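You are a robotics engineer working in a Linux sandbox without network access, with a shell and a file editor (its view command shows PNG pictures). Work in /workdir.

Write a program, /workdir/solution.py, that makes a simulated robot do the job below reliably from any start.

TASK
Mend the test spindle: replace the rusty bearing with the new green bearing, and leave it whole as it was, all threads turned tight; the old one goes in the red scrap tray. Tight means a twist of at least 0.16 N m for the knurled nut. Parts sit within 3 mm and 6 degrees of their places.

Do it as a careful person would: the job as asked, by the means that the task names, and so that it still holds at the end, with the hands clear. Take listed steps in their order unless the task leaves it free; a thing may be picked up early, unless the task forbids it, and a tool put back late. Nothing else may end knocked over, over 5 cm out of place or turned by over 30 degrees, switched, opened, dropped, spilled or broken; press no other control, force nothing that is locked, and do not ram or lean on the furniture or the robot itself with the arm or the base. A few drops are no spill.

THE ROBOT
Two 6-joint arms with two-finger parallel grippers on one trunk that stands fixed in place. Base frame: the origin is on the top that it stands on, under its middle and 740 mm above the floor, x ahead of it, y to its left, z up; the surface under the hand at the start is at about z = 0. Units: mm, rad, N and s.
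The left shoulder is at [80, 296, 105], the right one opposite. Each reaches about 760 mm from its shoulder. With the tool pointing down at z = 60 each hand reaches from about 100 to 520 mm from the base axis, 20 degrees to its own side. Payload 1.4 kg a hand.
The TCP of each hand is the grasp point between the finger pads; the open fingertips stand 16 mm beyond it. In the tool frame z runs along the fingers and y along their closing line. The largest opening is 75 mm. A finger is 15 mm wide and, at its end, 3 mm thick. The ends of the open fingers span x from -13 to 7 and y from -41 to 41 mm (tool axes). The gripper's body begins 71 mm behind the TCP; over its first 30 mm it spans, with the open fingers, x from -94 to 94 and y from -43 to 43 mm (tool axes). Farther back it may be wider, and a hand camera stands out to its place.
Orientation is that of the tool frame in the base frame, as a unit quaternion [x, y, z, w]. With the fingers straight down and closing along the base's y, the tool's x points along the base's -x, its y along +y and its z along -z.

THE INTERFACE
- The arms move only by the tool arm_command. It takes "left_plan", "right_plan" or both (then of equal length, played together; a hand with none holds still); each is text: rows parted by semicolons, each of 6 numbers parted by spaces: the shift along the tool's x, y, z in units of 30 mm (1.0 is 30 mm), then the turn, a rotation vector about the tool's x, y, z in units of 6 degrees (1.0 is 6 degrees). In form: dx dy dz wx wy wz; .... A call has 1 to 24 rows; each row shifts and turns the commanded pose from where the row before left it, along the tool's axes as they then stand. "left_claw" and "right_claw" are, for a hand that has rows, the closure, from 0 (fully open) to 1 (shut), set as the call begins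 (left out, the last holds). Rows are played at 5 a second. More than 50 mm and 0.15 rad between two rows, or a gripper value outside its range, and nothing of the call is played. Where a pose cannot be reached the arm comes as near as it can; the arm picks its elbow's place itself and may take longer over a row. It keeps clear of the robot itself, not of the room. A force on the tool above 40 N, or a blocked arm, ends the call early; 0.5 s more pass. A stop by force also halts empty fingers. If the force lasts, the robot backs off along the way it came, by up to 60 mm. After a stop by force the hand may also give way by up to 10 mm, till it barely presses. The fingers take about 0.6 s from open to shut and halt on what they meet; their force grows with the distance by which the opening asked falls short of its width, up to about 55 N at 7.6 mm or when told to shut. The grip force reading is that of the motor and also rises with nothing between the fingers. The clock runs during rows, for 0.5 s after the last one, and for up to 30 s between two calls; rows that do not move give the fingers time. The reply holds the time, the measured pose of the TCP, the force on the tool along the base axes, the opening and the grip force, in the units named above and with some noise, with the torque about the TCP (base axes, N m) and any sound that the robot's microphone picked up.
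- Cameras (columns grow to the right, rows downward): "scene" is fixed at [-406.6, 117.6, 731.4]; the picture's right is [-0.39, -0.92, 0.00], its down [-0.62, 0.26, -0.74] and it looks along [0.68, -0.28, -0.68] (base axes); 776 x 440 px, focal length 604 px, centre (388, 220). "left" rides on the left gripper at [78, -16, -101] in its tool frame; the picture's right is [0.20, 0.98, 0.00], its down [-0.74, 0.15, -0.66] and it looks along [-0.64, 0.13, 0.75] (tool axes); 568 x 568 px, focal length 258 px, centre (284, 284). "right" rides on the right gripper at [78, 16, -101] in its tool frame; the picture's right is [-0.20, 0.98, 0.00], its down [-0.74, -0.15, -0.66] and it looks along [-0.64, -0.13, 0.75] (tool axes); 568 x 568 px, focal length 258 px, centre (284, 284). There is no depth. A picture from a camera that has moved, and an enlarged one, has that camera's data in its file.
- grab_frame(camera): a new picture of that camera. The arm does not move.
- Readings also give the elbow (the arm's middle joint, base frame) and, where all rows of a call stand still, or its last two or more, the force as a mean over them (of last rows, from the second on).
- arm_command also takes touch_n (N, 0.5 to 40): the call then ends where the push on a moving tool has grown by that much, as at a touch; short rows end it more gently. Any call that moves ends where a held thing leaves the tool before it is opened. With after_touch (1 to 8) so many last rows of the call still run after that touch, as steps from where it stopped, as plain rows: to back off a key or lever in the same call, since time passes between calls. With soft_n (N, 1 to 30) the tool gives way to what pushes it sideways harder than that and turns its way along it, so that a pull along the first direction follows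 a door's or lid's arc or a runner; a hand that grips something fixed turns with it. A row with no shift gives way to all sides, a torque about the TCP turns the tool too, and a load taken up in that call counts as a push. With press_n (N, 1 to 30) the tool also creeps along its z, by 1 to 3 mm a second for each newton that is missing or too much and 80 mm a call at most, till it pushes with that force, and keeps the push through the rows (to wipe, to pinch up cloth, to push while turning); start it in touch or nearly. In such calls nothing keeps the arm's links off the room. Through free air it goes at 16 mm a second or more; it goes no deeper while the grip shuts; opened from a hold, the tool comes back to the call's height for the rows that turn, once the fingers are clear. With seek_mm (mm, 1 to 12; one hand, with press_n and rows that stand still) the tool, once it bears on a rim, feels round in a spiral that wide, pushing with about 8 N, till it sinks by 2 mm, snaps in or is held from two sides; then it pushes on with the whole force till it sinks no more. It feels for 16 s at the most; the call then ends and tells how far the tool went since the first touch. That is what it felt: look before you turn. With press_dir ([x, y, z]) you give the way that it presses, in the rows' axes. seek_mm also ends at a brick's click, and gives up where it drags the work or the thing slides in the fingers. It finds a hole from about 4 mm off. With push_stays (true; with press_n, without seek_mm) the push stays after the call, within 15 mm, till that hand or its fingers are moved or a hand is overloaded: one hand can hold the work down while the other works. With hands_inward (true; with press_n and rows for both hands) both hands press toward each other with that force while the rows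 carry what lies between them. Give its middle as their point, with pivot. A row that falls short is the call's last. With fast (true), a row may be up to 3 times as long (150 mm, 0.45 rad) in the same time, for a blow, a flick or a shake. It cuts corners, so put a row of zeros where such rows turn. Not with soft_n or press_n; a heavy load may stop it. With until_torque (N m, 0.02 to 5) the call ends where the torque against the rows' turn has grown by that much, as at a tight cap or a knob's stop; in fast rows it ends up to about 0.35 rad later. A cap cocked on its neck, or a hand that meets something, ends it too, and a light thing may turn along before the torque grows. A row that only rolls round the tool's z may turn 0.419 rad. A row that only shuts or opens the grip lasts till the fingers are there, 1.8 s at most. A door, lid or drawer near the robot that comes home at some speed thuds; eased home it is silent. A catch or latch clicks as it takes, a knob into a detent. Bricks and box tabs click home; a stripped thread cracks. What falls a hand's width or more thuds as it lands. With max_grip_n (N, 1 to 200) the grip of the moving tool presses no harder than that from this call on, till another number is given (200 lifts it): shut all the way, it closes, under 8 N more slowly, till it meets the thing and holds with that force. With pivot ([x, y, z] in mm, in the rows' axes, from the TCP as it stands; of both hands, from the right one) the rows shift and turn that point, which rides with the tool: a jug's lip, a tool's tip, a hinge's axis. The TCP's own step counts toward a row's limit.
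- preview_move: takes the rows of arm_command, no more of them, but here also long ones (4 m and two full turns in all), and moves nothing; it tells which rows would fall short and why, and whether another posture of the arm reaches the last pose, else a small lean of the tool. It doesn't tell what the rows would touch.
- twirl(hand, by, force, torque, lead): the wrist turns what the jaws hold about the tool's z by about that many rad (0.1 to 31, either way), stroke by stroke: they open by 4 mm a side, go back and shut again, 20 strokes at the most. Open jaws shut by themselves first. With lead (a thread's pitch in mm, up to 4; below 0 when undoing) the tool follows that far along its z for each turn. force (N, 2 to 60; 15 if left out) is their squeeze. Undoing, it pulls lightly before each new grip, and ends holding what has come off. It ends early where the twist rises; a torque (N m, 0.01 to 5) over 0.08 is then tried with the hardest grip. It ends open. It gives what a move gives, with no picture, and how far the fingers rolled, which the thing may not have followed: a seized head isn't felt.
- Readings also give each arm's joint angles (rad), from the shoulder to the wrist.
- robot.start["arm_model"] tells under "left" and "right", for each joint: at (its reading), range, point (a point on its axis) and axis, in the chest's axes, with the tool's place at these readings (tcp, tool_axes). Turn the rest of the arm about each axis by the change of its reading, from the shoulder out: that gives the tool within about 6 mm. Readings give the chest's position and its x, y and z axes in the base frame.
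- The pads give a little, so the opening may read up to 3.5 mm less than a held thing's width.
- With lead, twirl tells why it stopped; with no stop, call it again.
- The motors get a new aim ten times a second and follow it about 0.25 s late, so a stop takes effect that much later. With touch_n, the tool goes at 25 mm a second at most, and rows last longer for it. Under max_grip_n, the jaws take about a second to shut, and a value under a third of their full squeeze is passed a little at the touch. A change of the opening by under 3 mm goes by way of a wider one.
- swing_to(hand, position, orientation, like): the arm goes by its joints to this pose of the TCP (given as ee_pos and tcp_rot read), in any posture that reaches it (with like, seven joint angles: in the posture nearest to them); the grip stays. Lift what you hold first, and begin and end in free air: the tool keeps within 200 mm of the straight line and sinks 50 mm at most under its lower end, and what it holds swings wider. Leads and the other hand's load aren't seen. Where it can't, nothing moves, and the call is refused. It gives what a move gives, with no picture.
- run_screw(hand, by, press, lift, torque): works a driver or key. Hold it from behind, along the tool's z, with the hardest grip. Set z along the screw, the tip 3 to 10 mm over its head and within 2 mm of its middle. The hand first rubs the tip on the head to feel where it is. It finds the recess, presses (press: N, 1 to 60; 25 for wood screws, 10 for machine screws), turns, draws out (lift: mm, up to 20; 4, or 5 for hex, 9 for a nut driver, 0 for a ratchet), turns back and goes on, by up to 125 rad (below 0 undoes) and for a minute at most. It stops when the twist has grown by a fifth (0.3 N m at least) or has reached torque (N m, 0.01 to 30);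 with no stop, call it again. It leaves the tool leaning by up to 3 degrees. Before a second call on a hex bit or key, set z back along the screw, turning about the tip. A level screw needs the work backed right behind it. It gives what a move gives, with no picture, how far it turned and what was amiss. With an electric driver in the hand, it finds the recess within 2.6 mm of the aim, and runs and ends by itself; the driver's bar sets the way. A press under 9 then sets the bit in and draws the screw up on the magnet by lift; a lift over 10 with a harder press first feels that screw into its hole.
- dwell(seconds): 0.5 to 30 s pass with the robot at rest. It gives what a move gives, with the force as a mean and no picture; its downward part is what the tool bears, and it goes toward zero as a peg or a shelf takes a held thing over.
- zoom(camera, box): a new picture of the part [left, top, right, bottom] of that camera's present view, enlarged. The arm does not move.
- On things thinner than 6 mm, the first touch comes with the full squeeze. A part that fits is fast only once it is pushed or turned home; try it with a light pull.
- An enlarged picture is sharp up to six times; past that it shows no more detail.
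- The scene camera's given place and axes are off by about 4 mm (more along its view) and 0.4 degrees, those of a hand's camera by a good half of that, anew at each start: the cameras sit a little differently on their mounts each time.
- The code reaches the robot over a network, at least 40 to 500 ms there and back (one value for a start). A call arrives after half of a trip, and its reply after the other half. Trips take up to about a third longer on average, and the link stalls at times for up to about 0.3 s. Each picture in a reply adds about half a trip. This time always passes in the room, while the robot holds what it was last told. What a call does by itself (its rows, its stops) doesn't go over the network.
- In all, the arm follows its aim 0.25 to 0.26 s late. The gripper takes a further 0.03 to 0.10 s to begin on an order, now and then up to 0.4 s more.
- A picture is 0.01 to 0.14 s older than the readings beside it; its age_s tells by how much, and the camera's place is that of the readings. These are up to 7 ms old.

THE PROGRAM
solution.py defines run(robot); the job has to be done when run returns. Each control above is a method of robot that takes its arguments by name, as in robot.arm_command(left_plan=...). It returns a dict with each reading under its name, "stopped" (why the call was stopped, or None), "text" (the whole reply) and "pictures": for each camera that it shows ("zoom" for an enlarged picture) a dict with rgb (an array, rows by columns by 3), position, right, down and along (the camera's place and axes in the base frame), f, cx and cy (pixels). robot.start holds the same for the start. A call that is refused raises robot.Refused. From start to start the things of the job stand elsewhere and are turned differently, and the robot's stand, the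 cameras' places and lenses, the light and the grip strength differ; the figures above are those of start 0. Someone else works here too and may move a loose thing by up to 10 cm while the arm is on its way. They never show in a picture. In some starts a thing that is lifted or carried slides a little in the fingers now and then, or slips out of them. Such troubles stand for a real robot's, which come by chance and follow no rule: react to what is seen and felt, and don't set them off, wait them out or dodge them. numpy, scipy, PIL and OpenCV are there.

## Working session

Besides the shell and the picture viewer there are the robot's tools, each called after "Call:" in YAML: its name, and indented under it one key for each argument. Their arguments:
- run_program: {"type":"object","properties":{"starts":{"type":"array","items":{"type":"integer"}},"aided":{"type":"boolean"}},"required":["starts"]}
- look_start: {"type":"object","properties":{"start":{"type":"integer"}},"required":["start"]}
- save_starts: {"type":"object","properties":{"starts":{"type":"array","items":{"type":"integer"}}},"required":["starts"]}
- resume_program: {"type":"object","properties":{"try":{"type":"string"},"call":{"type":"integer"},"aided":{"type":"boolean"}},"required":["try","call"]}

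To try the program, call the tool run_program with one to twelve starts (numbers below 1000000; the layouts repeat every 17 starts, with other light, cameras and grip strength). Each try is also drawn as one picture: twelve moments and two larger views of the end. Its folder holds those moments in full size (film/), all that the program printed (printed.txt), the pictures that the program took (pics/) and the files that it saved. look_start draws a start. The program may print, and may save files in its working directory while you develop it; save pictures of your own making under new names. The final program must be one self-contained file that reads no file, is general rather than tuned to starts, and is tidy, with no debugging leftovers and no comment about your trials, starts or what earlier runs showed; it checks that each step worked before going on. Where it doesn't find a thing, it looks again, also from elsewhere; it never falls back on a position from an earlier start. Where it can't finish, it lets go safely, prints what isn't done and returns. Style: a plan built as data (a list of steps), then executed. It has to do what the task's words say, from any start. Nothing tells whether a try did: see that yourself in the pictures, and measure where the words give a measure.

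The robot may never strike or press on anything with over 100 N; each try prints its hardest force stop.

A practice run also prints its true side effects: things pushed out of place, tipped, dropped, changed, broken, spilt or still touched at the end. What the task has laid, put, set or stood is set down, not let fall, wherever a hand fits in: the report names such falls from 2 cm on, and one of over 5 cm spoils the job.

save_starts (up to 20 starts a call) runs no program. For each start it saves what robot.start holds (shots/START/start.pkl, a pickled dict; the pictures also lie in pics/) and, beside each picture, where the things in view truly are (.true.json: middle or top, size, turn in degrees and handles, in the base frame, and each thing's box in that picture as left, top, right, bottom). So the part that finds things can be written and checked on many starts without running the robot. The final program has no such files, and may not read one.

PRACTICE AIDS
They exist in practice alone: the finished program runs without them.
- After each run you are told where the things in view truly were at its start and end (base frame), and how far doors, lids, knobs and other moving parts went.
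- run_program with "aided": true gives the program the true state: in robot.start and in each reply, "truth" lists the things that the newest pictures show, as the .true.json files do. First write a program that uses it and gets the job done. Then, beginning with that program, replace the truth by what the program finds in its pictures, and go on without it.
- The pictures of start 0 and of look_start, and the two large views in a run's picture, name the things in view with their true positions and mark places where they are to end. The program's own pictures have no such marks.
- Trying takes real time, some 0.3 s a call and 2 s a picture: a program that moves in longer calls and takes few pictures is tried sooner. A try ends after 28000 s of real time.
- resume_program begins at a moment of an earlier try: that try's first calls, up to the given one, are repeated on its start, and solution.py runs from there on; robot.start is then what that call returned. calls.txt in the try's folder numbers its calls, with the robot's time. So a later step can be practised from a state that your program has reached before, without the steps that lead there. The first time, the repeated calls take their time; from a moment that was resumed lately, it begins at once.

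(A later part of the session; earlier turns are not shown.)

```bash
cd /workdir && cat src/a_geom.py src/b_arm.py src/c_vision.py
```

```text
"""Mends the test spindle with the right hand: takes it apart, scraps the rusty bearing and rebuilds it.

PLAN, at the end of the file, lists the steps. Job carries them out, building on TableWork (loose parts),
Hand (moving and holding), Bench (the map of the table), Eyes (the hand camera) and Arm (true poses).
Lengths are in mm and angles in rad, unless degrees are named.
"""

from dataclasses import dataclass
from functools import cached_property, lru_cache
from itertools import islice, product

import cv2
import numpy as np
from scipy import ndimage
from scipy.spatial.transform import Rotation

UP = np.array([0.0, 0.0, 1.0])


class Trouble(Exception):
    """A step did not work out."""


# ---------------------------------------------------------------- geometry

def rot(vector):
    return Rotation.from_rotvec(vector).as_matrix()


def rotvec(matrix):
    return Rotation.from_matrix(matrix).as_rotvec()


def unit(vector):
    return vector / np.maximum(np.linalg.norm(vector, axis=-1, keepdims=True), 1e-9)


def wrap(angle):
    return (angle + np.pi) % (2 * np.pi) - np.pi


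def heading(angle):
    return np.stack([np.cos(angle), np.sin(angle), np.zeros_like(angle)], -1)


def bearing_of(vector):
    return np.arctan2(vector[..., 1], vector[..., 0])


def ramp(value, zero, one):
    return np.clip((value - zero) / (one - zero), 0, 1)


def grid(*spans):
    """All combinations of values within +-half, a step apart, for each (half, step)."""
    axes = [np.arange(-round(half / step), round(half / step) + 1) * step for half, step in spans]
    return np.stack(np.meshgrid(*axes), -1).reshape(-1, len(spans))


def spread(*deviations, axes=np.eye(3)):
    """A twist's covariance from three deviations in mm and three in degrees, along and about axes."""
    turn = np.kron(np.eye(2), axes)
    return turn @ np.diag(np.r_[deviations[:3], np.radians(deviations[3:])] ** 2) @ turn.T


def frames(z, towards):
    """Axes with the given z, whose x points as nearly as it can the given way."""
    y = unit(np.cross(z, towards))
    return np.stack([np.cross(y, z), y, np.broadcast_to(z, y.shape)], -1)


class Pose:
    """A rigid placement: origin p and axes R (as columns)."""

    def __init__(self, p=(0, 0, 0), R=np.eye(3)):
        self.p, self.R = np.array(p, float), np.array(R, float)

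    def __matmul__(self, other):
        if isinstance(other, Pose):
            return Pose(self.R @ other.p + self.p, self.R @ other.R)
        return np.asarray(other, float) @ self.R.T + self.p

    def inv(self):
        return Pose(-self.R.T @ self.p, self.R.T)

    def shifted(self, shift):
        return Pose(self.p + shift, self.R)

    def nudged(self, twist):
        """Shifted by twist[:3] and turned about its origin by twist[3:], in the outer axes."""
        return Pose(self.p + twist[:3], rot(twist[3:]) @ self.R)

    def turned(self, vector, about):
        return Pose(about + rot(vector) @ (self.p - about), rot(vector) @ self.R)

    def twist_to(self, other):
        return np.r_[other.p - self.p, rotvec(other.R @ self.R.T)]


def tilt(axes):
    """By how many degrees the z of these axes leans."""
    return np.degrees(np.arccos(np.clip(axes[..., 2, 2], -1, 1)))


def upright(point, yaw=0.0):
    return Pose(point, rot(UP * yaw))


def hand_axes(yaw, pitch):
    """Fingers down, camera on the side opposite to yaw, fingertips leaning toward yaw by pitch degrees."""
    return rot(UP * yaw) @ np.diag([-1.0, 1.0, -1.0]) @ rot([0, -np.radians(pitch), 0])


# ---------------------------------------------------------------- the arm

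class Chain:
    """The arm's geometry, as the readings have it."""

    JOINTS = [0, 1, 3, 4, 5, 6]

    def __init__(self, start):
        model = start["arm_model"]["right"]
        chest = Pose(start["chest position"], np.array(start["chest axes"]).T)
        self.at = np.array(model["at"])[self.JOINTS]
        self.range = np.array(model["range"])[self.JOINTS]
        self.points = chest @ np.array(model["point"])[self.JOINTS]
        self.axes = unit(np.array(model["axis"])[self.JOINTS] @ chest.R.T)
        self.tool = chest @ Pose(model["tcp"], rot(rotvec(np.array(model["tool_axes"]).T)))
        self.foot = self.points[0] * [1, 1, 0]

    def links(self, q):
        """The motion of each link away from the model's posture."""
        links = [Pose()]
        for point, turn in zip(self.points, rot(self.axes * (q - self.at)[:, None])):
            links.append(links[-1] @ Pose(point - turn @ point, turn))
        return links

    def forward(self, q):
        """The tool's pose and its Jacobian."""
        links = self.links(q)
        tool = links[-1] @ self.tool
        axes = np.array([link.R @ axis for link, axis in zip(links, self.axes)])
        points = np.array([link @ point for link, point in zip(links, self.points)])
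        return tool, np.vstack([np.cross(axes, tool.p - points).T, axes.T])

    def solve(self, pose, q=None):
        """Joint angles for a pose, and how far (rad) they stay from their ends."""
        if q is None:
            q = np.array([bearing_of(pose.p - self.foot), 0.0, 1.9, 1.2, 1.57, 0.0])
        scale = np.repeat([1.0, 200.0], 3)
        for _ in range(30):
            tool, jacobian = self.forward(q)
            miss, jacobian = tool.twist_to(pose) * scale, jacobian * scale[:, None]
            if np.abs(miss).max() < 0.01:
                return q, min((q - self.range[:, 0]).min(), (self.range[:, 1] - q).min())
            step = np.linalg.solve(jacobian.T @ jacobian + 9 * np.eye(6), jacobian.T @ miss)
            q = q + step / max(1.0, np.abs(step).max() / 0.4)
        return q, -1.0


class Drift:
    """Where the tool truly is, against its reading: a Gaussian process over the posture.

    Its prior is that of small errors at every joint plus a smooth local rest; pictures of the
    spindle's plate are its observations.
    """

    LOCAL = np.repeat([0.8, 0.003], 3) ** 2

    def __init__(self, chain):
        self.chain = chain
        self.seen = []

    def basis(self, q):
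        links = self.chain.links(q)
        tool = links[-1] @ self.chain.tool
        columns = []
        for k, (link, point, axis) in enumerate(zip(links, self.chain.points, self.chain.axes)):
            lever = tool.p - link @ point
            turns = np.vstack([0.008 * link.R.T, 0.035 * link.R @ axis])
            if k in (1, 2, 3):
                turns = np.vstack([turns, np.cross(UP, lever) * 5e-5])
            columns += [np.c_[np.cross(turns, lever), turns], np.c_[2.0 * link.R.T, np.zeros((3, 3))]]
        columns += [np.c_[3.0 * tool.R.T, np.zeros((3, 3))], np.c_[np.zeros((3, 3)), 0.02 * tool.R.T],
                    np.c_[6.0 * np.eye(3)[:2], np.zeros((2, 3))]]
        return np.vstack(columns).T

    def kernel(self, q, basis):
        near = np.exp(-0.5 * (((self.postures - q) / 0.3) ** 2).sum(1))
        return basis @ self.bases.T + np.kron(near, np.diag(self.LOCAL))

    def learn(self, q, reading, true, noise):
        self.seen.append((q, self.basis(q), reading.twist_to(true), noise))
        if len(self.seen) > 60:
            postures = np.array([s[0] for s in self.seen])
            gaps = np.linalg.norm(postures[:, None] - postures, axis=2) + 9 * np.tri(len(postures))
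            del self.seen[gaps.min(1).argmin()]
        self.postures = np.array([s[0] for s in self.seen])
        self.bases = np.vstack([s[1] for s in self.seen])
        gram = np.vstack([self.kernel(s[0], s[1]) for s in self.seen])
        for k, s in enumerate(self.seen):
            gram[6 * k:6 * k + 6, 6 * k:6 * k + 6] += s[3]
        self.inverse = np.linalg.inv(gram)
        self.weights = self.inverse @ np.concatenate([s[2] for s in self.seen])

    def twist(self, q):
        return self.kernel(q, self.basis(q)) @ self.weights if self.seen else np.zeros(6)

    def doubt(self, q):
        basis = self.basis(q)
        prior = basis @ basis.T + np.diag(self.LOCAL)
        if not self.seen:
            return prior
        cross = self.kernel(q, basis)
        return prior - cross @ self.inverse @ cross.T


class Arm:
    """Moves the right hand to true poses, making up for drift and for the joints' friction."""

    FRICTION = np.array([2.0, 3.5, 6.5, 3.5, 4.0, 3.0]) * 1e-3
    OPENING = 75.0
    TOO_FAR = "out of reach"

    def __init__(self, robot):
        self.robot = robot
        self.chain = Chain(robot.start)
        self.drift = Drift(self.chain)
        self.sounds = ""
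        self.take(robot.start)
        self.aim, self.aim_known = self.reading, True
        self.bias, self.lean = np.zeros(6), np.zeros(6)

    def take(self, reply):
        self.reply = reply
        q = np.array(reply["right_joint angles"])[Chain.JOINTS]
        self.reading = Pose(reply["right_ee_pos"], self.chain.forward(q)[0].R)
        self.q = self.chain.solve(self.reading, q)[0]
        self.width = reply["right_width"]
        self.torque = reply["right_moment"][2]
        self.sounds += "".join(line for line in reply["text"].splitlines() if line.startswith("heard"))
        self.stopped = reply["stopped"]

    @property
    def pose(self):
        return self.reading.nudged(self.drift.twist(self.q))

    def joints(self, pose, q=None):
        """The joint readings that put the tool truly at a pose, and their margin."""
        if q is None:
            q = self.chain.solve(pose)[0]
        for _ in range(2):
            q, margin = self.chain.solve(pose.nudged(-self.drift.twist(q)), q)
        return q, margin

    def reach(self, pose, q=None):
        """A pose, leant outward about the fingertips as far as the wrist needs, and its joint readings."""
        axis = np.cross(unit((pose.p - self.chain.foot) * [1, 1, 0]), UP)
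        for count in range(10):
            found, margin = self.joints(pose, q)
            if margin > 0.04:
                return pose, found
            pose = pose.turned(axis * min(1.4 * (0.045 - margin) + 0.01 * count, 0.12), pose @ (0, 0, 12))
        raise Trouble("a pose is out of the arm's reach")

    @staticmethod
    def rows(start, aims):
        steps = [a.inv() @ b for a, b in zip([start] + aims, aims)]
        return "; ".join(" ".join("%.5f" % v for v in np.r_[s.p / 30, np.degrees(rotvec(s.R)) / 6]) for s in steps)

    @staticmethod
    def between(start, poses, stride, swing):
        """A way through poses, in steps of at most stride mm and swing rad."""
        path = []
        for a, b in zip([start] + list(poses), poses):
            twist = a.twist_to(b)
            count = int(1 + max(np.linalg.norm(twist[:3]) / stride, np.linalg.norm(twist[3:]) / swing))
            path += [a.nudged(twist * (k + 1) / count) for k in range(count)]
        return path

    def allows(self, poses):
        """Whether the arm, keeping clear of the robot itself, can go through these true poses."""
        paths = (self.between(self.pose, poses, stride, stride / 150) for stride in 20 * 1.3 ** np.arange(12))
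        q, aims = self.q, []
        try:
            for pose in next((path for path in paths if len(path) <= 24), poses[-24:]):
                q = self.reach(pose, q)[1]
                aims.append(self.chain.forward(q + self.bias)[0])
        except Trouble:
            return False
        return "fall short" not in self.robot.preview_move(right_plan=self.rows(self.aim, aims))["text"]

    def play(self, aims, opening=None, **options):
        """Sends aims, given as the readings have them, as the rows of one call."""
        if opening is not None:
            options["right_claw"] = float(np.clip(1 - opening / self.OPENING, 0, 1))
        self.take(self.robot.arm_command(right_plan=self.rows(self.aim, aims), **options))
        self.aim = aims[-1]
        if not self.stopped and self.TOO_FAR in self.reply["text"]:
            self.stopped, self.aim_known = self.TOO_FAR, False
        if self.stopped:
            self.aim = self.reading

    def follow(self, poses, stride=25.0, free=True, **options):
        """Goes through true poses by rows of at most stride mm, and tells whether nothing stopped it.

        In free air, what the arm then falls short by is learnt for the moves that follow.
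        """
        q, aims, swing = self.q, [self.aim], 0.4 if options.get("fast") else 0.1
        for pose in self.between(self.pose, poses, stride, swing):
            last, q = q, self.reach(pose, q)[1]
            self.lean += (np.sign(q - last) * self.FRICTION - self.lean) * (1 - np.exp(-np.abs(q - last) / 0.012))
            aims += self.between(aims[-1], [self.chain.forward(q + self.bias + self.lean)[0]], 45, swing + 0.04)
        for first in range(0 if "opening" in options else 1, len(aims), 24):
            self.play(aims[first:first + 24], **options)
            if self.stopped == self.TOO_FAR:
                self.back_off(aims)
            if self.stopped:
                return False
        if free and self.aim_known:
            self.bias = np.clip(self.bias + np.clip(0.8 * (q - self.q), -0.02, 0.02), -0.09, 0.09)
        elif free:
            self.aim, self.aim_known = self.chain.forward(self.q + self.bias + self.lean)[0], True
        return True

    def back_off(self, aims):
        """Goes two rows back along aims of which the arm could reach only some."""
        near = np.argmin([np.linalg.norm(self.reading.twist_to(aim) * np.repeat([1, 200], 3)) for aim in aims])
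        self.play(self.between(self.aim, aims[near::-1][:3][-2:], 45, 0.14))
        self.stopped = self.TOO_FAR

    def settle(self, pose, within=0.6):
        """Corrects until the tool is within so many mm of a true pose, or something stops or blocks it."""
        pose = self.reach(pose, self.q)[0]
        bias, lead = self.bias, self.aim.p - self.reading.p
        for count in range(5):
            miss = self.pose.twist_to(pose)
            if np.linalg.norm(miss[:3] * [1, 1, 0.6]) < within and np.linalg.norm(miss[3:]) < 0.02 * within:
                return
            if count and np.linalg.norm(miss[:3]) > 2.5 and np.linalg.norm(self.aim.p - self.reading.p - lead) > 10:
                self.bias, self.stopped = bias, "something is in the way"
                return
            if not self.follow([pose]):
                return

    def grip(self, opening, force=200):
        self.play([self.aim], opening, max_grip_n=force)


# ---------------------------------------------------------------- edges and colours in pictures

LIGHT, BLUE, YELLOW, GREEN, WARM, SKY, ANY = range(7)
GOLD, ORANGE, LIME, RED, BLACK, STEEL, RUST, TABLE, GROUND, CONTRAST = range(10)


class View:
    """A picture with its camera's pose. The gains make greys neutral and the table's brightness 1."""

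    def __init__(self, picture, gains):
        self.rgb = picture["rgb"]
        self.size = np.array(self.rgb.shape[1::-1])
        self.f, self.centre = picture["f"], np.array([picture["cx"], picture["cy"]]) - 0.5
        axes = np.array([picture["right"], picture["down"], picture["along"]]).T
        self.camera = Pose(picture["position"], rot(rotvec(axes)))
        self.image = cv2.GaussianBlur(self.rgb * np.float32(gains), (0, 0), 0.7)
        self.reading, self.q, self.width = None, None, None     # the arm's readings at the time
        self.tool, self.zoom, self.located = None, 1.0, False

    @cached_property
    def channels(self):
        """What edges are sought in."""
        r, g, b = cv2.split(self.image)
        return [(r + g + b) / 3, b - 0.5 * r, (r + g) / 2 - b, g - (r + b) / 2, r - b, b, self.image]

    @cached_property
    def colours(self):
        """How far each pixel is of each named colour, from 0 to 1."""
        image = cv2.GaussianBlur(self.image, (0, 0), 0.7 * self.zoom)
        r, g, b = cv2.split(image)
        light = (r + g + b) / 3
        warm, green = (r - b) / (light + 0.08), (g - (r + b) / 2) / (light + 0.08)
        hue = green / np.maximum(warm, 0.1)
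        table = ramp(warm, -0.1, -0.2) * ramp(np.abs(green), 0.22, 0.12) * ramp(light, 0.25, 0.4)
        gold = ramp(warm, 0.25, 0.5) * ramp(green, 0.02, 0.12)
        orange = ramp(warm, 0.5, 0.8) * ramp(np.abs(green + 0.17), 0.28, 0.18) * ramp(hue, -0.35, -0.27)
        lime = ramp(green, 0.2, 0.4) * ramp(warm, 0.3, 0.1)
        red = ramp(warm, 0.3, 0.5) * ramp(hue, -0.27, -0.35)
        black = ramp(light, 0.5, 0.35)
        steel = ramp(np.abs(warm - 0.03), 0.26, 0.15) * ramp(np.abs(green), 0.2, 0.1)
        rust = ramp(warm, 0.12, 0.25) * ramp(np.abs(hue + 0.1), 0.22, 0.14)
        ground = np.max([table, red, steel * ramp(light, 0.3, 0.42) * ramp(light, 1.1, 0.9)], axis=0)
        kernel = cv2.getStructuringElement(cv2.MORPH_ELLIPSE, (2 * round(1.3 * self.zoom) + 1,) * 2)
        contrast = ramp(cv2.morphologyEx(image, cv2.MORPH_GRADIENT, kernel).max(-1), 0.04, 0.12)
        return np.array([gold, orange, lime, red, black, steel, rust, table, ground, contrast])

    @cached_property
    def unhidden(self):
        """Which pixels look past the gripper."""
        columns, rows = (np.arange(2, n, 4) for n in self.size)
        rays = self.ray(np.stack(np.meshgrid(columns, rows), -1).reshape(-1, 2))
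        hidden = self.behind_hand(self.camera.p + 400 * rays).reshape(len(rows), -1)
        return cv2.resize(np.uint8(~hidden), tuple(self.size), interpolation=cv2.INTER_NEAREST)

    def sample(self, points, colours):
        """How far the picture has these colours at these points, and whether it shows them at all."""
        pixels = self.project(points)
        column, row = np.moveaxis(np.clip(pixels + 0.5, 0, self.size - 1).astype(int), -1, 0)
        return self.colours[colours, row, column], self.inside(pixels, 1) * self.unhidden[row, column]

    def project(self, points):
        local = (points - self.camera.p) @ self.camera.R
        return self.centre + self.f * local[..., :2] / np.maximum(local[..., 2:], 1.0)

    def ray(self, pixels):
        pixels = np.asarray(pixels, float)
        return np.concatenate([(pixels - self.centre) / self.f, np.ones_like(pixels[..., :1])], -1) @ self.camera.R.T

    def on_level(self, pixels, z):
        ray = self.ray(pixels)
        return self.camera.p + ray * (z - self.camera.p[2]) / np.minimum(ray[..., 2:], -1e-3)

    def inside(self, pixels, border=4):
        return ((pixels > border) & (pixels < self.size - 1 - border)).all(-1)

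    def behind_hand(self, points):
        """Which points the gripper hides from its own camera."""
        hidden = np.zeros(len(points), bool)
        if self.tool is None:
            return hidden
        points, eye = self.tool.inv() @ points, self.tool.inv() @ self.camera.p
        half = self.width / 2
        solids = [[(1, 0, 0, 10), (0, 1, 0, 65), (0, -1, 0, 65), (0, 0, 1, -62), (-1, 0, 0, 100)]]
        solids += [[(0, -s, 0, 0.5 - half), (0, 0, 1, 17), (1, 0, 0, 7.5), (0, s, 0.34, half + 9.5), (-1, 0, 1.1, 25)]
                   for s in (-1, 1)]
        for planes in map(np.array, solids):
            gap, rate = planes[:, 3] - points @ planes[:, :3].T, (eye - points) @ planes[:, :3].T
            cross = gap / np.where(np.abs(rate) < 1e-9, 1e-9, rate)
            hidden |= np.where(rate < 0, cross, 0).max(1).clip(0.01) < np.where(rate >= 0, cross, 1).min(1)
        return hidden


class Edges:
    """Points on a model's edges: place, direction, the side on which a channel is higher, and that channel."""

    def __init__(self, table):
        self.table = table
        self.points, self.along, self.high = table[:, 0:3], table[:, 3:6], table[:, 6:9]
        self.channel = table[:, 9].astype(int)

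    def __len__(self):
        return len(self.table)

    def __getitem__(self, keep):
        return Edges(self.table[keep])

    @staticmethod
    def join(groups):
        return Edges(np.vstack([group.table for group in groups]))

    @staticmethod
    def line(a, b, count, high, channel):
        a, b, ones = np.array(a, float), np.array(b, float), np.ones((count, 1))
        return Edges(np.hstack([np.linspace(a, b, count), ones * unit(b - a), ones * high, ones * channel]))

    @staticmethod
    def arc(radius, z, angles, outward, upward, channel, centre=(0, 0, 0)):
        out = heading(angles)
        return Edges(np.c_[out * radius + UP * z + centre, np.cross(UP, out), out * outward + UP * upward,
                           np.full(len(angles), channel)])

    @staticmethod
    def flanks(radius, z0, z1, eye, count, outward, channel):
        """The two outlines of an upright cylinder, as seen from eye."""
        half = np.arccos(min(radius / np.hypot(eye[0], eye[1]), 0.99))
        sides = heading(bearing_of(eye) + np.array([-half, half]))
        return Edges.join([Edges.line(s * radius + UP * z0, s * radius + UP * z1, count, s * outward, channel)
                           for s in sides])

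    def placed(self, pose):
        return Edges(np.c_[pose @ self.points, self.along @ pose.R.T, self.high @ pose.R.T, self.channel])

    def in_picture(self, view):
        pixels = view.project(self.points)
        along = unit(view.project(self.points + 0.1 * self.along) - pixels)
        normal = along[:, ::-1] * [1, -1]
        side = ((view.project(self.points + 0.1 * self.high) - pixels) * normal).sum(1)
        return pixels, along, normal * np.where(side < 0, -1, 1)[:, None]


def behind_cylinders(points, eye, pose, cylinders):
    """Which points are hidden from eye by cylinders (radius, foot, top) on the z axis of a pose."""
    points, eye = pose.inv() @ points, pose.inv() @ eye
    way = eye - points
    rise = np.where(np.abs(way[:, 2]) < 1e-6, 1e-6, way[:, 2])
    nearest = -(points[:, :2] * way[:, :2]).sum(1) / np.maximum((way[:, :2] ** 2).sum(1), 1e-9)
    hidden = np.zeros(len(points), bool)
    for radius, z0, z1 in cylinders:
        ends = np.sort(np.clip((np.array([[z0], [z1]]) - points[:, 2]) / rise, 0, 1), axis=0)
        share = np.clip(nearest, ends[0], ends[1])
        hidden |= (ends[1] > ends[0]) & (np.linalg.norm(points[:, :2] + share[:, None] * way[:, :2], axis=1) < radius)
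    return hidden


def edge_responses(view, edges, reach):
    """The rise of each edge's channel across it, at offsets of up to reach pixels."""
    pixels, along, normal = edges.in_picture(view)
    offsets = np.arange(-reach - 1.5, reach + 1.6, 0.5)
    rise = np.zeros((len(edges), len(offsets) - 4), np.float32)
    for channel in np.unique(edges.channel):
        own, profile = edges.channel == channel, 0
        for slide in (-1.5, 0.0, 1.5):
            at = ((pixels + slide * along)[own, None] + normal[own, None] * offsets[:, None]).astype(np.float32)
            profile += cv2.remap(view.channels[channel], at[..., 0], at[..., 1], cv2.INTER_LINEAR,
                                 borderMode=cv2.BORDER_REPLICATE) / 3
        step = profile[:, 4:] - profile[:, :-4]
        rise[own] = np.sqrt((step ** 2).mean(-1)) if channel == ANY else step
    return pixels, normal, offsets[2:-2], rise


def match_edges(view, edges, reach):
    """Where each edge lies in the picture, its normal there, and whether it was found."""
    pixels, normal, offsets, rise = edge_responses(view, edges, reach)
    middle = rise[:, 1:-1]
    peaks = (middle >= rise[:, 2:]) & (middle > rise[:, :-2])
    score = np.where(peaks, np.minimum(middle, 0.3) * np.exp(-0.85 * (offsets[1:-1] / reach) ** 2), -1)
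    best, rows = score.argmax(1) + 1, np.arange(len(edges))
    a, b, c = rise[rows, best - 1], rise[rows, best], rise[rows, best + 1]
    found = (score.max(1) > 0) & (b > 0.03)
    offset = np.where(found, offsets[best] + 0.25 * (a - c) / np.minimum(a - 2 * b + c, -1e-6), 0)
    return pixels + normal * offset[:, None], normal, found


class Fit:
    """Fits a rigid model to a picture. The model gives its visible edges for a pose.

    The pose's freedom is a twist about a centre with the given covariance. Afterwards: pose, twist,
    information (what the picture tells about the twist), count and share (of edges that agree).
    """

    def __init__(self, view, model, pose, covariance, reaches, centre=None, twist=None, tolerance=1.2):
        self.start, self.centre = pose, pose.p if centre is None else centre
        self.twist = np.zeros(6) if twist is None else np.array(twist, float)
        self.information, self.count, self.share = np.zeros((6, 6)), 0, 0.0
        prior = np.linalg.inv(covariance + np.diag(np.repeat([1e-4, 1e-8], 3)))
        for reach in reaches:
            pose = self.pose
            edges = model(pose)
            edges = edges[view.inside(view.project(edges.points))]
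            if len(edges) < 8:
                self.count, self.share = 0, 0.0
                return
            targets, normal, found = match_edges(view, edges, reach)
            points = pose.inv() @ edges.points
            for _ in range(4):
                world = self.pose @ points
                local = (world - view.camera.p) @ view.camera.R
                miss = ((targets - view.project(world)) * normal).sum(1)
                slope = np.c_[normal, -(normal * local[:, :2]).sum(1) / local[:, 2]] * view.f / local[:, 2:]
                slope = slope @ view.camera.R.T
                jacobian = np.c_[slope, np.cross(world - self.centre - self.twist[:3], slope)]
                scale = max(0.6 * tolerance, reach / 4)
                weight = found / (scale ** 2 + miss ** 2)
                self.information = jacobian.T @ (jacobian * weight[:, None])
                self.twist += np.linalg.solve(self.information + prior,
                                              jacobian.T @ (weight * miss) - prior @ self.twist)
            self.edges, self.agree = edges, found & (np.abs(miss) < tolerance)
            self.count, self.share = int(self.agree.sum()), self.agree.mean()

    @property
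    def pose(self):
        return self.start.turned(self.twist[3:], self.centre).shifted(self.twist[:3])


def best_poses(view, edges, poses, blur, count=1):
    """Ranks poses by how well edges (in the model's own frame) lie on the blurred picture's slopes."""
    shrink = min(1.0, 1.5 / blur)
    slopes = np.zeros((len(view.channels),) + cv2.resize(view.channels[0], None, fx=shrink, fy=shrink).shape + (2,))
    for channel in np.unique(edges.channel):
        small = cv2.resize(view.channels[channel], None, fx=shrink, fy=shrink, interpolation=cv2.INTER_AREA)
        small = cv2.GaussianBlur(small, (0, 0), blur * shrink)
        slopes[channel] = np.stack([cv2.Sobel(small, cv2.CV_32F, 1, 0), cv2.Sobel(small, cv2.CV_32F, 0, 1)], -1)
    origins, axes = np.array([pose.p for pose in poses]), np.array([pose.R.T for pose in poses])
    scores = []
    for first in range(0, len(poses), 1000):
        p, turn = origins[first:first + 1000, None], axes[first:first + 1000]
        points = edges.points @ turn + p
        pixels = view.project(points)
        along = unit(view.project(points + 0.1 * edges.along @ turn) - pixels)
        normal = along[..., ::-1] * [1, -1]
        normal *= np.sign(((view.project(points + 0.1 * edges.high @ turn) - pixels) * normal).sum(-1, keepdims=True))
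        cell = np.clip(((pixels + 0.5) * shrink).astype(int), 0, np.array(slopes.shape[2:0:-1]) - 1)
        slope = slopes[edges.channel, cell[..., 1], cell[..., 0]]
        support = (slope * normal).sum(-1) - np.abs((slope * along).sum(-1))
        scores.append((np.clip(support, 0, 0.35) * view.inside(pixels)).mean(1))
    scores = np.concatenate(scores)
    return [poses[k] for k in np.argsort(-scores)[:count]]


def patches(points, colour, seen_from=(0, 0, 0)):
    """Points of a model that show a colour to an eye on the given side of them."""
    points = np.array(points, float)
    return np.c_[points, np.broadcast_to(seen_from, points.shape), np.full(len(points), colour)]


def colour_matches(view, table, origins, axes):
    """Of many poses of a model, those where its patches match the picture, each with its match (0 to 1).

    The best comes first, and each further one is at a place of its own.
    """
    points, sides, colours = table[:, :3], table[:, 3:6], table[:, 6].astype(int)
    roles = np.where(colours < TABLE, 0, colours)
    groups, weights = np.float32(roles[:, None] == np.unique(roles)), np.where(np.unique(roles) == 0, 1.0, 0.6)
    scores = np.zeros(len(origins))
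    for first in range(0, len(origins), 4000):
        p, turn = origins[first:first + 4000], axes[first:first + 4000]
        eyes = np.einsum("ni,nij->nj", view.camera.p - p, turn)
        due = eyes @ sides.T >= (points * sides).sum(1)
        value, shown = view.sample(points @ turn.transpose(0, 2, 1) + p[:, None], colours)
        seen = np.maximum((due * shown) @ groups, 0.6 * due @ groups)
        scores[first:first + 4000] = ((((value * due * shown) @ groups + 1e-3) / (seen + 1e-3)) ** weights).prod(1)
    while scores.max(initial=0) > 0.25:
        away = np.linalg.norm(origins - origins[scores.argmax()], axis=1)
        tied = np.flatnonzero((away < 12) & (scores >= 0.98 * scores.max()))
        best = tied[np.linalg.norm(origins[tied] - origins[tied].mean(0), axis=1).argmin()]
        yield Pose(origins[best], axes[best]), scores[best]
        scores[away < 25] = 0
```

```bash
cd /workdir && cat src/d_models.py src/e_eyes.py
```

```text
# ---------------------------------------------------------------- what things look like (mm)

def finger_edges(width):
    """The fingers' outlines near their tips, in the tool frame."""
    groups = []
    for s in (-1, 1):
        corners = [(5.5, 0, 16), (6.4, 2.56, 16), (6.3, 7.56, -11.35), (6.9, 12.45, -24.25), (-5.35, 0, 16), (-24.1, 0, -6.55)]
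        tip, outer, knee, root, heel, back = [np.array([x, s * (width / 2 + y), z]) for x, y, z in corners]
        for a, b, count, high, trim in [(tip, outer, 3, (1, 0, 1), 0.35), (outer, knee, 9, (0, s, 0), 0.1),
                                        (knee, root, 6, (0, s, 0), 0.15), (tip, heel, 6, (0, -s, 0), 0.2),
                                        (heel, back, 9, (0, -s, 0), 0.15)]:
            groups.append(Edges.line(a + (b - a) * trim, b - (b - a) * trim, count, high, SKY))
    return Edges.join(groups)


def plate_edges(eye):
    """The spindle's base plate: its outline where that is the top edge, its label and its four bolts."""
    groups = [Edges.line((-32, -47.03, 14), (32, -47.03, 14), 14, (0, 1, 0), LIGHT),
              Edges.line((-32, -32.72, 14), (32, -32.72, 14), 14, (0, -1, 0), LIGHT)]
    for s in (-1, 1):
        if s * eye[0] < 60:
            groups.append(Edges.line((s * 65, -50, 14), (s * 65, 50, 14), 18, (s, 0, 0), BLUE))
        if s * eye[1] < 50:
            groups.append(Edges.line((-60, s * 54.84, 14), (60, s * 54.84, 14), 20, (0, s, 0), BLUE))
        groups.append(Edges.line((s * 35.39, -45, 14), (s * 35.39, -34.7, 14), 5, (-s, 0, 0), LIGHT))
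    return Edges.join(groups + [Edges.arc(3.46, 0, (np.arange(6) + 0.5) * np.pi / 3, -1, 0, LIGHT, bolt) for bolt in BOLTS])


PLATE = (65.0, 55.0, 14.0)
BOLTS = np.array([(s * 56.2, t * 46.13, 18.3) for s in (-1, 1) for t in (-1, 1)])
TRAY = (70.0, 55.0, 30.0)
TRAY_FLOOR = 4.0
SHAFT_TIP = 130.5
SHAFT = [(19.5, 14.0, 26.0), (13.5, 26.0, 36.0), (10.5, 36.0, 71.0), (9.0, 71.0, 101.5), (5.0, 101.0, SHAFT_TIP + 0.5)]


def tray_patches():
    groups = []
    for out, along in [(s * a, b) for s in (-1, 1) for a, b in (np.eye(3)[:2], np.eye(3)[1::-1])]:
        side = out * TRAY + np.linspace(-0.9, 0.9, 7)[:, None] * along * TRAY
        groups += [patches(side - 4 * out + UP * z, RED) for z in (2, TRAY[2])]
        groups += [patches(side + 5 * out, TABLE, out), patches(side + 5 * out + UP * TRAY[2], TABLE, -out)]
    return np.vstack(groups)


@lru_cache
def hand_points(opening):
    """Points on the outside of the gripper and of its camera, in the tool frame."""
    levels = np.array([16, 10, 4, -2, -8, -14, -20, -27, -35, -41, -46])
    back = np.interp(-levels, [-16, 6.5, 28, 41, 46], [-5.4, -24, -48, -70, -91])
    outer = opening / 2 + np.interp(-levels, [-16, 11, 24, 46], [2.6, 7.6, 12.5, 21])
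    finger = np.c_[back, outer, levels]
    side = [finger, finger[::2] * [1, 0, 1] + [0, opening / 2, 0], finger[::2] * [0, 1, 1] + [7, 0, 0],
            [(-40, outer[-1], -46)], [(x, y, -66) for x in (8, -25, -60, -92) for y in (14, 43)],
            [(-72, 10, -130), (-44, 28, -130), (-44, 28, -190), (-16, 10, -190)]]
    camera = [(20, 8, -116), (45, 12, -112), (70, 16, -108)]
    camera += [(x, y, z) for x, z in ((86, -97), (105, -113)) for y in (4, 32)]
    return np.vstack(side + [np.vstack(side) * [1, -1, 1], camera])


PAD = np.array([0.0, 0.0, 10.0])        # where the fingers bear on a part, in the tool frame
WRIST = np.array([-44.0, 0.0, -166.0])  # the middle of the wrist, likewise
PITCHES = np.arange(-35, 55)
LEANS = np.array([hand_axes(0.0, pitch) for pitch in PITCHES])


@dataclass(eq=False)
class Part:
    """A round part. Its frame stands on the middle of its underside, with z along its axis.

    A hold is the tool's pose in that frame.
    """

    name: str
    radius: float
    height: float
    bore: float            # radius of the hole in its top
    seat: float            # height of its underside on the spindle
    gates: tuple           # heights at which its underside meets a close fit on the way there
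    tip: float             # height of the fingertips over its underside when it is held
    pitch: float           # lean of the hand then, in degrees
    outline: tuple         # channel that shows its outline, and +1 if that is higher inside
    face: tuple            # (radius, colour) on its ends
    wall: tuple = ()       # (height, colour) on its side
    rings: tuple = ()      # edges on its ends: (radius, channel, +1 if that is higher outside)
    mark: float = 0.0      # radius of an edge that only its underside has; 0 if its ends are alike
    bands: tuple = ()      # edges on its side: (height, channel, +1 if that is higher above)
    chamfers: tuple = (0.6, 0.6)   # how far its full radius ends short of its underside and its top
    rough: float = 0.3     # how far its outline may stray from a circle
    squeeze: float = 45.0

    # ---- shape

    def centre(self, pose):
        return pose @ (UP * self.height / 2)

    def half(self, cosine):
        """Half its extent in a direction that makes this cosine with its axis."""
        return self.height / 2 * np.abs(cosine) + self.radius * np.sqrt(np.maximum(1 - cosine ** 2, 0))

    def column(self, pose):
        """The upright cylinder round it: the middle of its foot, its radius and the height of its top."""
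        centre, cosine = self.centre(pose), pose.R[2, 2]
        radius = self.radius if abs(cosine) > 0.95 else np.hypot(self.radius, self.height / 2)
        return centre - UP * self.half(cosine), radius, centre[2] + self.half(cosine)

    def corners(self, pose, margin=0.0):
        foot, radius, top = self.column(pose)
        ring = foot + heading(np.arange(8) * np.pi / 4) * (radius + margin)
        return np.vstack([ring, ring + UP * (top - foot[2])])

    def flipped(self, pose):
        return pose @ Pose(UP * self.height, np.diag([1.0, -1.0, -1.0]))

    def at_rest(self, pose):
        """How it comes to rest when it is let go at a pose: on an end or on its side."""
        axis = unit(pose.R[:, 2] * (UP if abs(pose.R[2, 2]) > 0.8 else 1 - UP))
        return Pose(self.column(pose)[0] + UP * self.half(axis[2]) - axis * self.height / 2, frames(axis, pose.R[:, 0]))

    # ---- in the hand

    @cached_property
    def hold(self):
        """The hold that the work on the shaft needs."""
        axes = hand_axes(0.0, self.pitch)
        return Pose(UP * (self.tip + 6) - axes @ PAD, axes)

    def hold_for(self, pose, tool):
        """The hold of a tool on the part at a pose; one with like ends counts as held from its top."""
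        if not self.mark and pose.R[:, 2] @ tool.R[:, 2] > 0:
            pose = self.flipped(pose)
        return Pose(pose.p, frames(pose.R[:, 2], -tool.R[:, 0])).inv() @ tool

    def gripped(self, pose, tool):
        """The same once the fingers have shut, and drawn the part square and midway between them."""
        local = tool.inv() @ pose
        axis = local.R[:, 2]
        axis = unit(axis * ([0, 1, 0] if abs(axis[1]) > 0.7 else [1, 0, 1]))
        middle = Pose(self.centre(local) * [1, 0, 1], frames(axis, local.R[:, 0] + local.R[:, 1]))
        return self.hold_for(middle @ Pose(-UP * self.height / 2), Pose())

    def is_good(self, hold, slack=1.0):
        along, _, high = np.abs(hold @ PAD - self.hold @ PAD) / slack
        return along < 4.5 and high < 4.5 and np.degrees(np.linalg.norm(self.hold.twist_to(hold)[3:])) < 7 * slack

    def width(self, hold):
        return self.height if abs(hold.R[2, 1]) > 0.7 else 2 * self.radius

    def opening(self, hold=None, play=17):
        return min(self.width(hold or self.hold) + play, Arm.OPENING)

    def placing(self, hold):
        """The pose in which the tool, facing along x, sets the part down over the origin as upright as it can."""
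        axes = LEANS @ hold.R.T
        origins = UP * self.half(axes[:, 2, 2:]) + axes @ (hold.p - UP * self.height / 2)
        body = hand_points(0)[hand_points(0)[:, 2] < 0]
        lowest = origins[:, 2] + (LEANS[:, 2] @ body.T).min(1)
        best = np.argmin(tilt(axes) + 0.05 * np.abs(PITCHES - 10) + 10 * np.maximum(4 - lowest, 0))
        return Pose(origins[best], LEANS[best])

    # ---- in pictures

    def edges(self, eye):
        (channel, sign), r = self.outline, self.radius
        low, high = self.chamfers[0], self.height - self.chamfers[1]
        half = np.arccos(min(r / np.hypot(eye[0], eye[1]), 0.99))
        near = bearing_of(eye) + np.linspace(-half, half, 20)[1:-1]
        far = bearing_of(eye) + np.linspace(half, 2 * np.pi - half, 24)[1:-1]
        groups = [Edges.flanks(r, low + 1.5, high - 1.5, eye, round(self.height / 3), -sign, channel)]
        groups += [Edges.arc(r, z, near, 0, above, kind) for z, kind, above in self.bands]
        for rim, end, up in ((low, 0.0, -1), (high, self.height, 1)):
            rise = unit(eye - UP * end)[2] * up
            groups.append(Edges.arc(r, rim, far if rise > 0 else near, -sign, -sign * up, channel))
            if rise > 0.55:
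                groups += [Edges.arc(radius, end, np.r_[near, far], out, 0, kind) for radius, kind, out in self.rings]
        return Edges.join(groups)

    def credit(self, fit):
        """How far a fit of it at rest may be believed: it seldom rests aslant, nor on its rim if it is flat."""
        lean = tilt(fit.pose.R)
        aslant, on_rim = abs((lean + 45) % 90 - 45), self.height < self.radius and 45 < lean < 135
        return fit.share * ramp(fit.count, 15, 35) - 0.2 * ramp(aslant, 4, 15) - 0.15 * on_rim

    @cached_property
    def patches(self):
        """Its colours, its outline and the ground around it: about its centre, for an eye on the side of its x."""
        near, far, around, flank = (heading(np.radians(a)) for a in (
            np.arange(-60, 61, 20), np.arange(110, 251, 20), np.arange(0, 360, 30), np.array([-80, 80])))
        r, half = self.radius, self.height / 2
        groups = [patches(near * r + UP * (z - half), colour) for z, colour in self.wall]
        for share in (-0.6, 0.0, 0.6):
            groups += [patches(flank * (r + gap) + UP * half * share, kind) for gap, kind in ((0, CONTRAST), (4, GROUND))]
        for up, chamfer in zip((-UP, UP), self.chamfers):
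            groups += [patches(around * radius + up * half, colour, up) for radius, colour in self.face]
            for arc, side in ((near, -up), (far, up)):
                groups += [patches(arc * r + up * (half - chamfer), CONTRAST, side),
                           patches(arc * (r + 2.5) + up * (half + 2), GROUND, side)]
        return np.vstack(groups)


CAP = Part("yellow cap", 8.9, 15.4, 0.0, seat=120.0, gates=(SHAFT_TIP,), tip=3.0, pitch=10,
           outline=(YELLOW, 1), face=((6.5, GOLD),), wall=((3, GOLD), (11, GOLD)), mark=4.25,
           chamfers=(0.4, 1.2), squeeze=35)
NUT = Part("knurled nut", 15.05, 14.0, 4.4, seat=104.6, gates=(SHAFT_TIP,), tip=2.5, pitch=10,
           outline=(ANY, 1), face=((8, STEEL), (12, STEEL)), rings=((4.4, ANY, 1),),
           mark=10.65, bands=((12.75, WARM, 1),), chamfers=(4.5, 0.6), rough=0.45)
COLLAR = Part("brass collar", 12.75, 20.0, 9.0, seat=84.4, gates=(101.0,), tip=8.0, pitch=10,
              outline=(YELLOW, 1), face=((11, GOLD),), wall=((4, GOLD), (15, GOLD)), chamfers=(0.7, 0.0))
DRUM = Part("drum", 28.55, 52.0, 16.0, seat=37.0, gates=(84.4, 50.4), tip=20.0, pitch=10,
            outline=(ANY, 1), face=((26, STEEL),), wall=((18, BLACK), (33, BLACK)), mark=24.5,
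            bands=((13.9, LIGHT, -1), (37.9, LIGHT, 1)), chamfers=(1.0, 0.3))
SMALL = Part("small orange bearing", 20.0, 12.0, 8.5, seat=72.4, gates=(101.0,), tip=2.5, pitch=8,
             outline=(ANY, 1), face=((14, ORANGE),), rings=((16.5, WARM, -1), (12.1, WARM, 1)))
SLEEVE = Part("distance sleeve", 13.55, 22.0, 10.5, seat=50.4, gates=(101.0, 71.0), tip=7.0, pitch=8,
              outline=(LIGHT, -1), face=((12, BLACK),), wall=((4, BLACK), (16, BLACK)), chamfers=(0.5, 0.2))
OLD = Part("rusty bearing", 23.5, 14.0, 10.0, seat=36.4, gates=(), tip=3.5, pitch=-10,
           outline=(ANY, 1), face=((12, RUST), (21.5, RUST)), wall=((7, RUST),), rings=((19.7, WARM, 1), (14.05, WARM, -1)))
NEW = Part("new green bearing", 23.5, 14.0, 10.0, seat=36.4, gates=(101.0, 71.0), tip=3.5, pitch=-10,
           outline=(ANY, 1), face=((16.5, LIME),), rings=((19.7, GREEN, -1), (14.05, GREEN, 1)))

STANDING = UP[None]
LYING = heading(np.arange(16) * np.pi / 16)
LEANING = unit(np.vstack([heading(np.arange(12) * np.pi / 6) + rise * UP for rise in (4.0, 1.8)]))


# ---------------------------------------------------------------- looking

class Eyes:
    """The hand camera: keeps the arm's drift up to date and measures things.

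    Solids, which hide what lies behind them, are given as pairs of a pose and its cylinders.
    """

    def __init__(self, robot, arm):
        self.robot, self.arm = robot, arm
        picture = robot.start["pictures"]["right"]
        self.gains = self.balance(picture["rgb"])
        self.wide = View(picture, self.gains)
        self.given_mount = arm.chain.tool.inv() @ self.wide.camera
        self.mount = self.given_mount
        self.plate = None

    @staticmethod
    def balance(rgb):
        """Colour gains from the gripper's grey body and the blue table."""
        rows, columns = rgb.shape[:2]
        grey = rgb[int(0.83 * rows):int(0.95 * rows), int(0.42 * columns):int(0.6 * columns)].mean((0, 1))
        pixels = rgb[::4, ::4].reshape(-1, 3) / grey
        table = pixels[(pixels[:, 2] > 1.2 * pixels[:, 0]) & (pixels.mean(1) > 2)]
        return 1 / (grey * (np.median(table.mean(1)) if len(table) > 500 else 3.4))

    def take(self, points=None):
        """A picture, enlarged around these points, with the camera placed where it is believed truly to be."""
        box = None if points is None else self.box_around(points)
        reply = self.robot.grab_frame(camera="right") if box is None else self.robot.zoom(camera="right", box=box)
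        view = View(next(iter(reply["pictures"].values())), self.gains)
        view.reading = view.camera @ self.given_mount.inv()
        view.q = self.arm.chain.solve(view.reading, self.arm.q)[0]
        view.width, view.zoom = self.arm.width, view.f / self.wide.f
        self.arm.reading, self.arm.q = view.reading, view.q
        self.place(view)
        return view

    def place(self, view):
        view.tool = view.reading.nudged(self.arm.drift.twist(view.q))
        view.camera = view.tool @ self.mount

    def box_around(self, points):
        self.wide.camera = self.arm.pose @ self.mount
        size = self.wide.size.min()
        pixels = np.clip(self.wide.project(np.array(points)), 0, size)
        side = float(np.clip(np.ptp(pixels, axis=0).max() + 24, 0.35 * size, size))
        corner = np.clip((pixels.min(0) + pixels.max(0) - side) / 2, 0, size - side)
        return None if side > 0.85 * size else [int(v) for v in np.r_[corner, corner + side]]

    def calibrate(self):
        """Finds the camera's true place on the gripper from the open fingers. Tells whether that worked."""
        view = self.take(self.arm.pose @ [(7, s * 55, z) for s in (-1, 1) for z in (22, -20)])
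        view.camera = self.given_mount
        edges = finger_edges(self.arm.OPENING)
        shifts = grid((8, 0.7), (8, 0.7), (6, 3)) @ view.camera.R.T
        start = best_poses(view, edges, [Pose(shift) for shift in shifts], 1.2 * view.zoom)[0]
        fit = Fit(view, edges.placed, Pose(), spread(4, 4, 4, 0, 0, 0), (6, 4, 3, 3), twist=np.r_[start.p, 0, 0, 0])
        if fit.share > 0.7:
            self.mount = self.given_mount.shifted(-fit.pose.p)
        return fit.share > 0.7

    @staticmethod
    def model(view, outline, solids):
        """The edges of a thing that a picture can show, as a function of the thing's pose."""
        def visible(pose):
            edges = outline(pose.inv() @ view.camera.p).placed(pose)
            hidden = view.behind_hand(edges.points)
            for solid in solids:
                hidden |= behind_cylinders(edges.points, view.camera.p, *solid)
            return edges[~hidden]
        return visible

    def fit_plate(self, view, guess, solids, shift, turn):
        """Seeks the plate within so many mm and degrees of a guess."""
        model = self.model(view, plate_edges, solids)
        starts = [guess.turned(UP * np.radians(a), guess.p).shifted([x, y, 0])
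                  for x, y, a in grid((shift, 3), (shift, 3), (turn, 3))]
        edges = plate_edges(guess.inv() @ view.camera.p if turn < 45 else UP)
        reaches = [max(3, r * view.zoom) for r in (7, 7, 4, 2.5, 1.5, 1.2)]
        return max((Fit(view, model, start, spread(20, 20, 10, 6, 6, 6), reaches, view.tool.p)
                    for start in best_poses(view, edges, starts, 2.5 * view.zoom, 6)), key=lambda fit: fit.count)

    def find_spindle(self, views):
        """Finds the plate under the yellow cap, and lays the true frame by it. Tells whether it was found."""
        best = None
        for view in views:
            _, _, stats, middles = cv2.connectedComponentsWithStats(np.uint8(view.colours[GOLD] * view.unhidden > 0.7))
            for area, middle in zip(stats[1:, cv2.CC_STAT_AREA], middles[1:]):
                cap = view.on_level(middle, CAP.seat + CAP.height / 2)
                due = np.pi * (CAP.radius * view.f / ((cap - view.camera.p) @ view.camera.R[:, 2])) ** 2
                if 0.6 < area / due < 3.5 and np.linalg.norm((cap - self.arm.chain.foot)[:2]) < 500:
                    guess = Pose(cap * [1, 1, 0])
                    fit = self.fit_plate(view, guess, [(guess, [(32, 37, 90), (18, 90, 136)])], 18, 180)
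                    if best is None or fit.count > best[0].count:
                        best = fit, view
        if best is None or best[0].count < 65 or best[0].share < 0.7:
            return False
        fit, view = best
        level = fit.pose.turned(np.cross(fit.pose.R[:, 2], UP), view.tool.p)
        self.plate = upright(level.p * [1, 1, 0], bearing_of(level.R[:, 0]))
        self.learn(view, fit)
        return True

    def learn(self, view, fit):
        noise = 3 * np.linalg.inv(fit.information + np.linalg.inv(spread(10, 10, 10, 4, 4, 4)))
        self.arm.drift.learn(view.q, view.reading, self.plate @ fit.pose.inv() @ view.tool,
                             noise + spread(0.1, 0.1, 0.1, 0.04, 0.04, 0.04))
        self.place(view)

    def locate(self, view, solids):
        """Corrects the arm's drift from the plate in a picture. Tells whether the plate was recognised."""
        self.place(view)
        model = self.model(view, plate_edges, solids)
        if view.inside(view.project(model(self.plate).points)).sum() < 38:
            return False
        doubt = 9 * self.arm.drift.doubt(view.q) + spread(1.5, 1.5, 1.5, 0.6, 0.6, 0.6)
        fit = Fit(view, model, self.plate, doubt, [max(3, r * view.zoom) for r in (4, 2.5, 1.5, 1.2)], view.tool.p)
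        if fit.share < 0.75:
            fit = max(fit, self.fit_plate(view, self.plate, solids, 36, 9), key=lambda fit: fit.count)
        if fit.share < 0.65 or fit.count < 34:
            return False
        self.learn(view, fit)
        return True

    def fit_part(self, view, part, pose, covariance, solids, starts=()):
        """Fits a part's edges, beginning at a pose and at other starts."""
        centre = part.centre(pose)
        pixel = view.f / np.linalg.norm(centre - view.camera.p)
        reaches = [max(2.5, r * pixel) for r in (3, 1.8, 1.2, 2 * part.rough)]
        model, fits = self.model(view, part.edges, solids), []
        for start in (pose, *starts):
            twist = np.r_[part.centre(start) - centre, np.cross(pose.R[:, 2], start.R[:, 2])]
            fits.append(Fit(view, model, pose, covariance, reaches, centre, twist, max(1.2, part.rough * pixel)))
        return max(fits, key=lambda fit: fit.count)

    @staticmethod
    def matches(view, part, centres, axes):
        """The likeliest poses of a part by colour, among these centres with the axis at each."""
        for pose, _ in colour_matches(view, part.patches, centres, frames(axes, view.camera.p - centres)):
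            yield pose @ Pose(-UP * part.height / 2)

    def matches_over(self, view, part, points, axes):
        """The same for a part that rests over any of these points, with any of these axes."""
        centres = points[:, None] + UP * part.half(axes[:, 2:])
        return self.matches(view, part, centres.reshape(-1, 3), np.tile(axes, (len(points), 1)))

    def candidates(self, view, part, points, solids):
        """A few poses over these points in which a wide picture may show a part, the likeliest first."""
        centres = points + UP * part.height / 2
        shown = view.sample(centres, TABLE)[1] > 0
        for solid in solids:
            shown[shown] = ~behind_cylinders(centres[shown], view.camera.p, *solid)
        share = cv2.blur(view.colours[(part.wall or part.face)[0][1]], (round(1.4 * part.radius),) * 2)
        column, row = view.project(centres[shown]).astype(int).T
        points = points[shown][share[row, column] > 0.1]
        finer = (points[:, None] + 1.8 * heading((np.arange(4) + 0.5) * np.pi / 2)).reshape(-1, 3)
        found = {}
        for places, axes in ((finer, STANDING), (points, LYING[::2])):
            rated = [(pose, part.credit(self.fit_resting(view, part, pose, solids)))
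                     for pose in islice(self.matches_over(view, part, places, axes), 6)]
            found.update(sorted(rated, key=lambda each: each[1])[-2:])
        return sorted(found, key=found.get, reverse=True)

    def fit_resting(self, view, part, pose, solids):
        """Fits a part near a pose: as resting just so, or else from all around it and more freely."""
        lean = 1.5 if abs(pose.R[2, 2]) > 0.995 else 8
        fit = self.fit_part(view, part, pose, spread(3, 3, 2, lean, lean, lean), solids)
        if fit.share > 0.8:
            return fit
        around = [pose.shifted(shift) for shift in 5 * heading(np.arange(6) * np.pi / 3)]
        fit = self.fit_part(view, part, pose, spread(5, 5, 2, lean, lean, lean), solids, around)
        freer = self.fit_part(view, part, pose, spread(5, 5, 4, 8, 8, 8), solids, [fit.pose])
        return freer if freer.share > fit.share + 0.1 else fit

    def resting(self, view, part, points, axis, solids):
        """The fit of a part that rests over one of these points, or None. The given axis is tried first."""
        levels = [points[points[:, 2] == z] for z in np.unique(points[:, 2])]
        best, merit = None, 0.0
        for axes in (axis[None], STANDING, LYING, LEANING):
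            poses = [pose for level in levels for pose in islice(self.matches_over(view, part, level, axes), 1)]
            fits = [self.fit_resting(view, part, pose, solids) for pose in poses]
            if part.mark:
                fits = [self.which_end(view, part, fit, pose, axis, solids) for fit, pose in zip(fits, poses)]
            fit = max(fits, key=part.credit, default=None)
            if fit and part.credit(fit) > merit + 0.08:
                best, merit = fit, part.credit(fit)
            if merit > 0.82:
                break
        return best if best and best.share > 0.55 and best.count > 24 else None

    def which_end(self, view, part, fit, start, axis, solids):
        """A fit, or the same end for end: as the mark on the underside has it, else the shape, else a given axis."""
        both = fit, self.fit_resting(view, part, part.flipped(fit.pose if fit.share > 0.7 else start), solids)
        trust = 0.05 if np.ptp(part.chamfers) > 2 else 0.5
        both = sorted(both, key=lambda each: -each.share - trust * each.pose.R[:, 2] @ axis)
        mark = self.model(view, lambda eye: Edges.arc(part.mark, 0, np.arange(24) * np.pi / 12, 1, 0, ANY), solids)
        for marked, plain in (both, both[::-1]):
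            eye, edges = marked.pose.inv() @ view.camera.p, mark(marked.pose)
            edges = edges[view.inside(view.project(edges.points))]
            if unit(eye)[2] < -0.35 and len(edges) > 10:
                rise = edge_responses(view, edges, 0.9 * view.f / np.linalg.norm(eye))[3].max(1)
                return marked if np.percentile(rise, 35) > 0.055 else plain
        return both[0]

    def in_hand(self, view, part, hold, solids):
        """The hold on the part in the fingers, first sought near a given one, or None."""
        pose = view.tool @ hold.inv()
        loose = spread(4, 0.5, 4, 0.8, 6, 0.8, axes=view.tool.R)
        fit = self.fit_part(view, part, pose, loose, solids)
        if fit.share < 0.75:
            steps = grid((10, 1.5), (6 + part.height / 3, 1.5), (30, 6)) + [0, part.height / 4, 0]
            centres = part.centre(pose) + steps[:, :2] @ view.tool.R[:, ::2].T
            axes = rot(np.radians(steps[:, 2:]) * view.tool.R[:, 1]) @ pose.R[:, 2]
            fit = self.fit_part(view, part, pose, 4 * loose, solids, islice(self.matches(view, part, centres, axes), 1))
        return part.hold_for(fit.pose, view.tool) if fit.share > 0.55 else None

    def on_shaft(self, view, part, near, solids):
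        """The height of a part's underside on the shaft, first sought near a given one, or None."""
        pose, along = self.plate.shifted(UP * near), spread(0.4, 0.4, 30, 0.5, 0.5, 0)
        fit = self.fit_part(view, part, pose, along, solids)
        if fit.share < 0.65:
            starts = [self.plate.shifted(UP * z) for z in np.arange(part.seat, SHAFT_TIP + 3, 3)]
            fit = self.fit_part(view, part, pose, along, solids, starts)
        if fit.share < 0.55:
            centres, axes = zip(*product(np.arange(part.seat, SHAFT_TIP + 3, 2) + part.height / 2, LEANING[:12]))
            for askew in islice(self.matches(view, part, self.plate.p + np.outer(centres, UP), np.array(axes)), 1):
                fit = self.fit_part(view, part, askew, spread(2, 2, 8, 10, 10, 0), solids)
                return fit.pose.p[2] if fit.share > 0.75 else None
        return fit.pose.p[2] if fit.share > 0.55 else None

    @staticmethod
    def tray(view, pose, span, turn=90):
        """The tray's pose within so many mm and degrees of a given one, and how well it matches."""
        for spans in (((span, 10), (span, 10), (turn, 10)), ((10, 2), (10, 2), (10, 2))):
            steps = grid(*spans)
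            axes = rot(np.radians(steps[:, 2:]) * UP) @ pose.R
            pose, score = next(colour_matches(view, tray_patches(), pose.p + steps * [1, 1, 0], axes), (pose, 0.0))
        return pose, score
```

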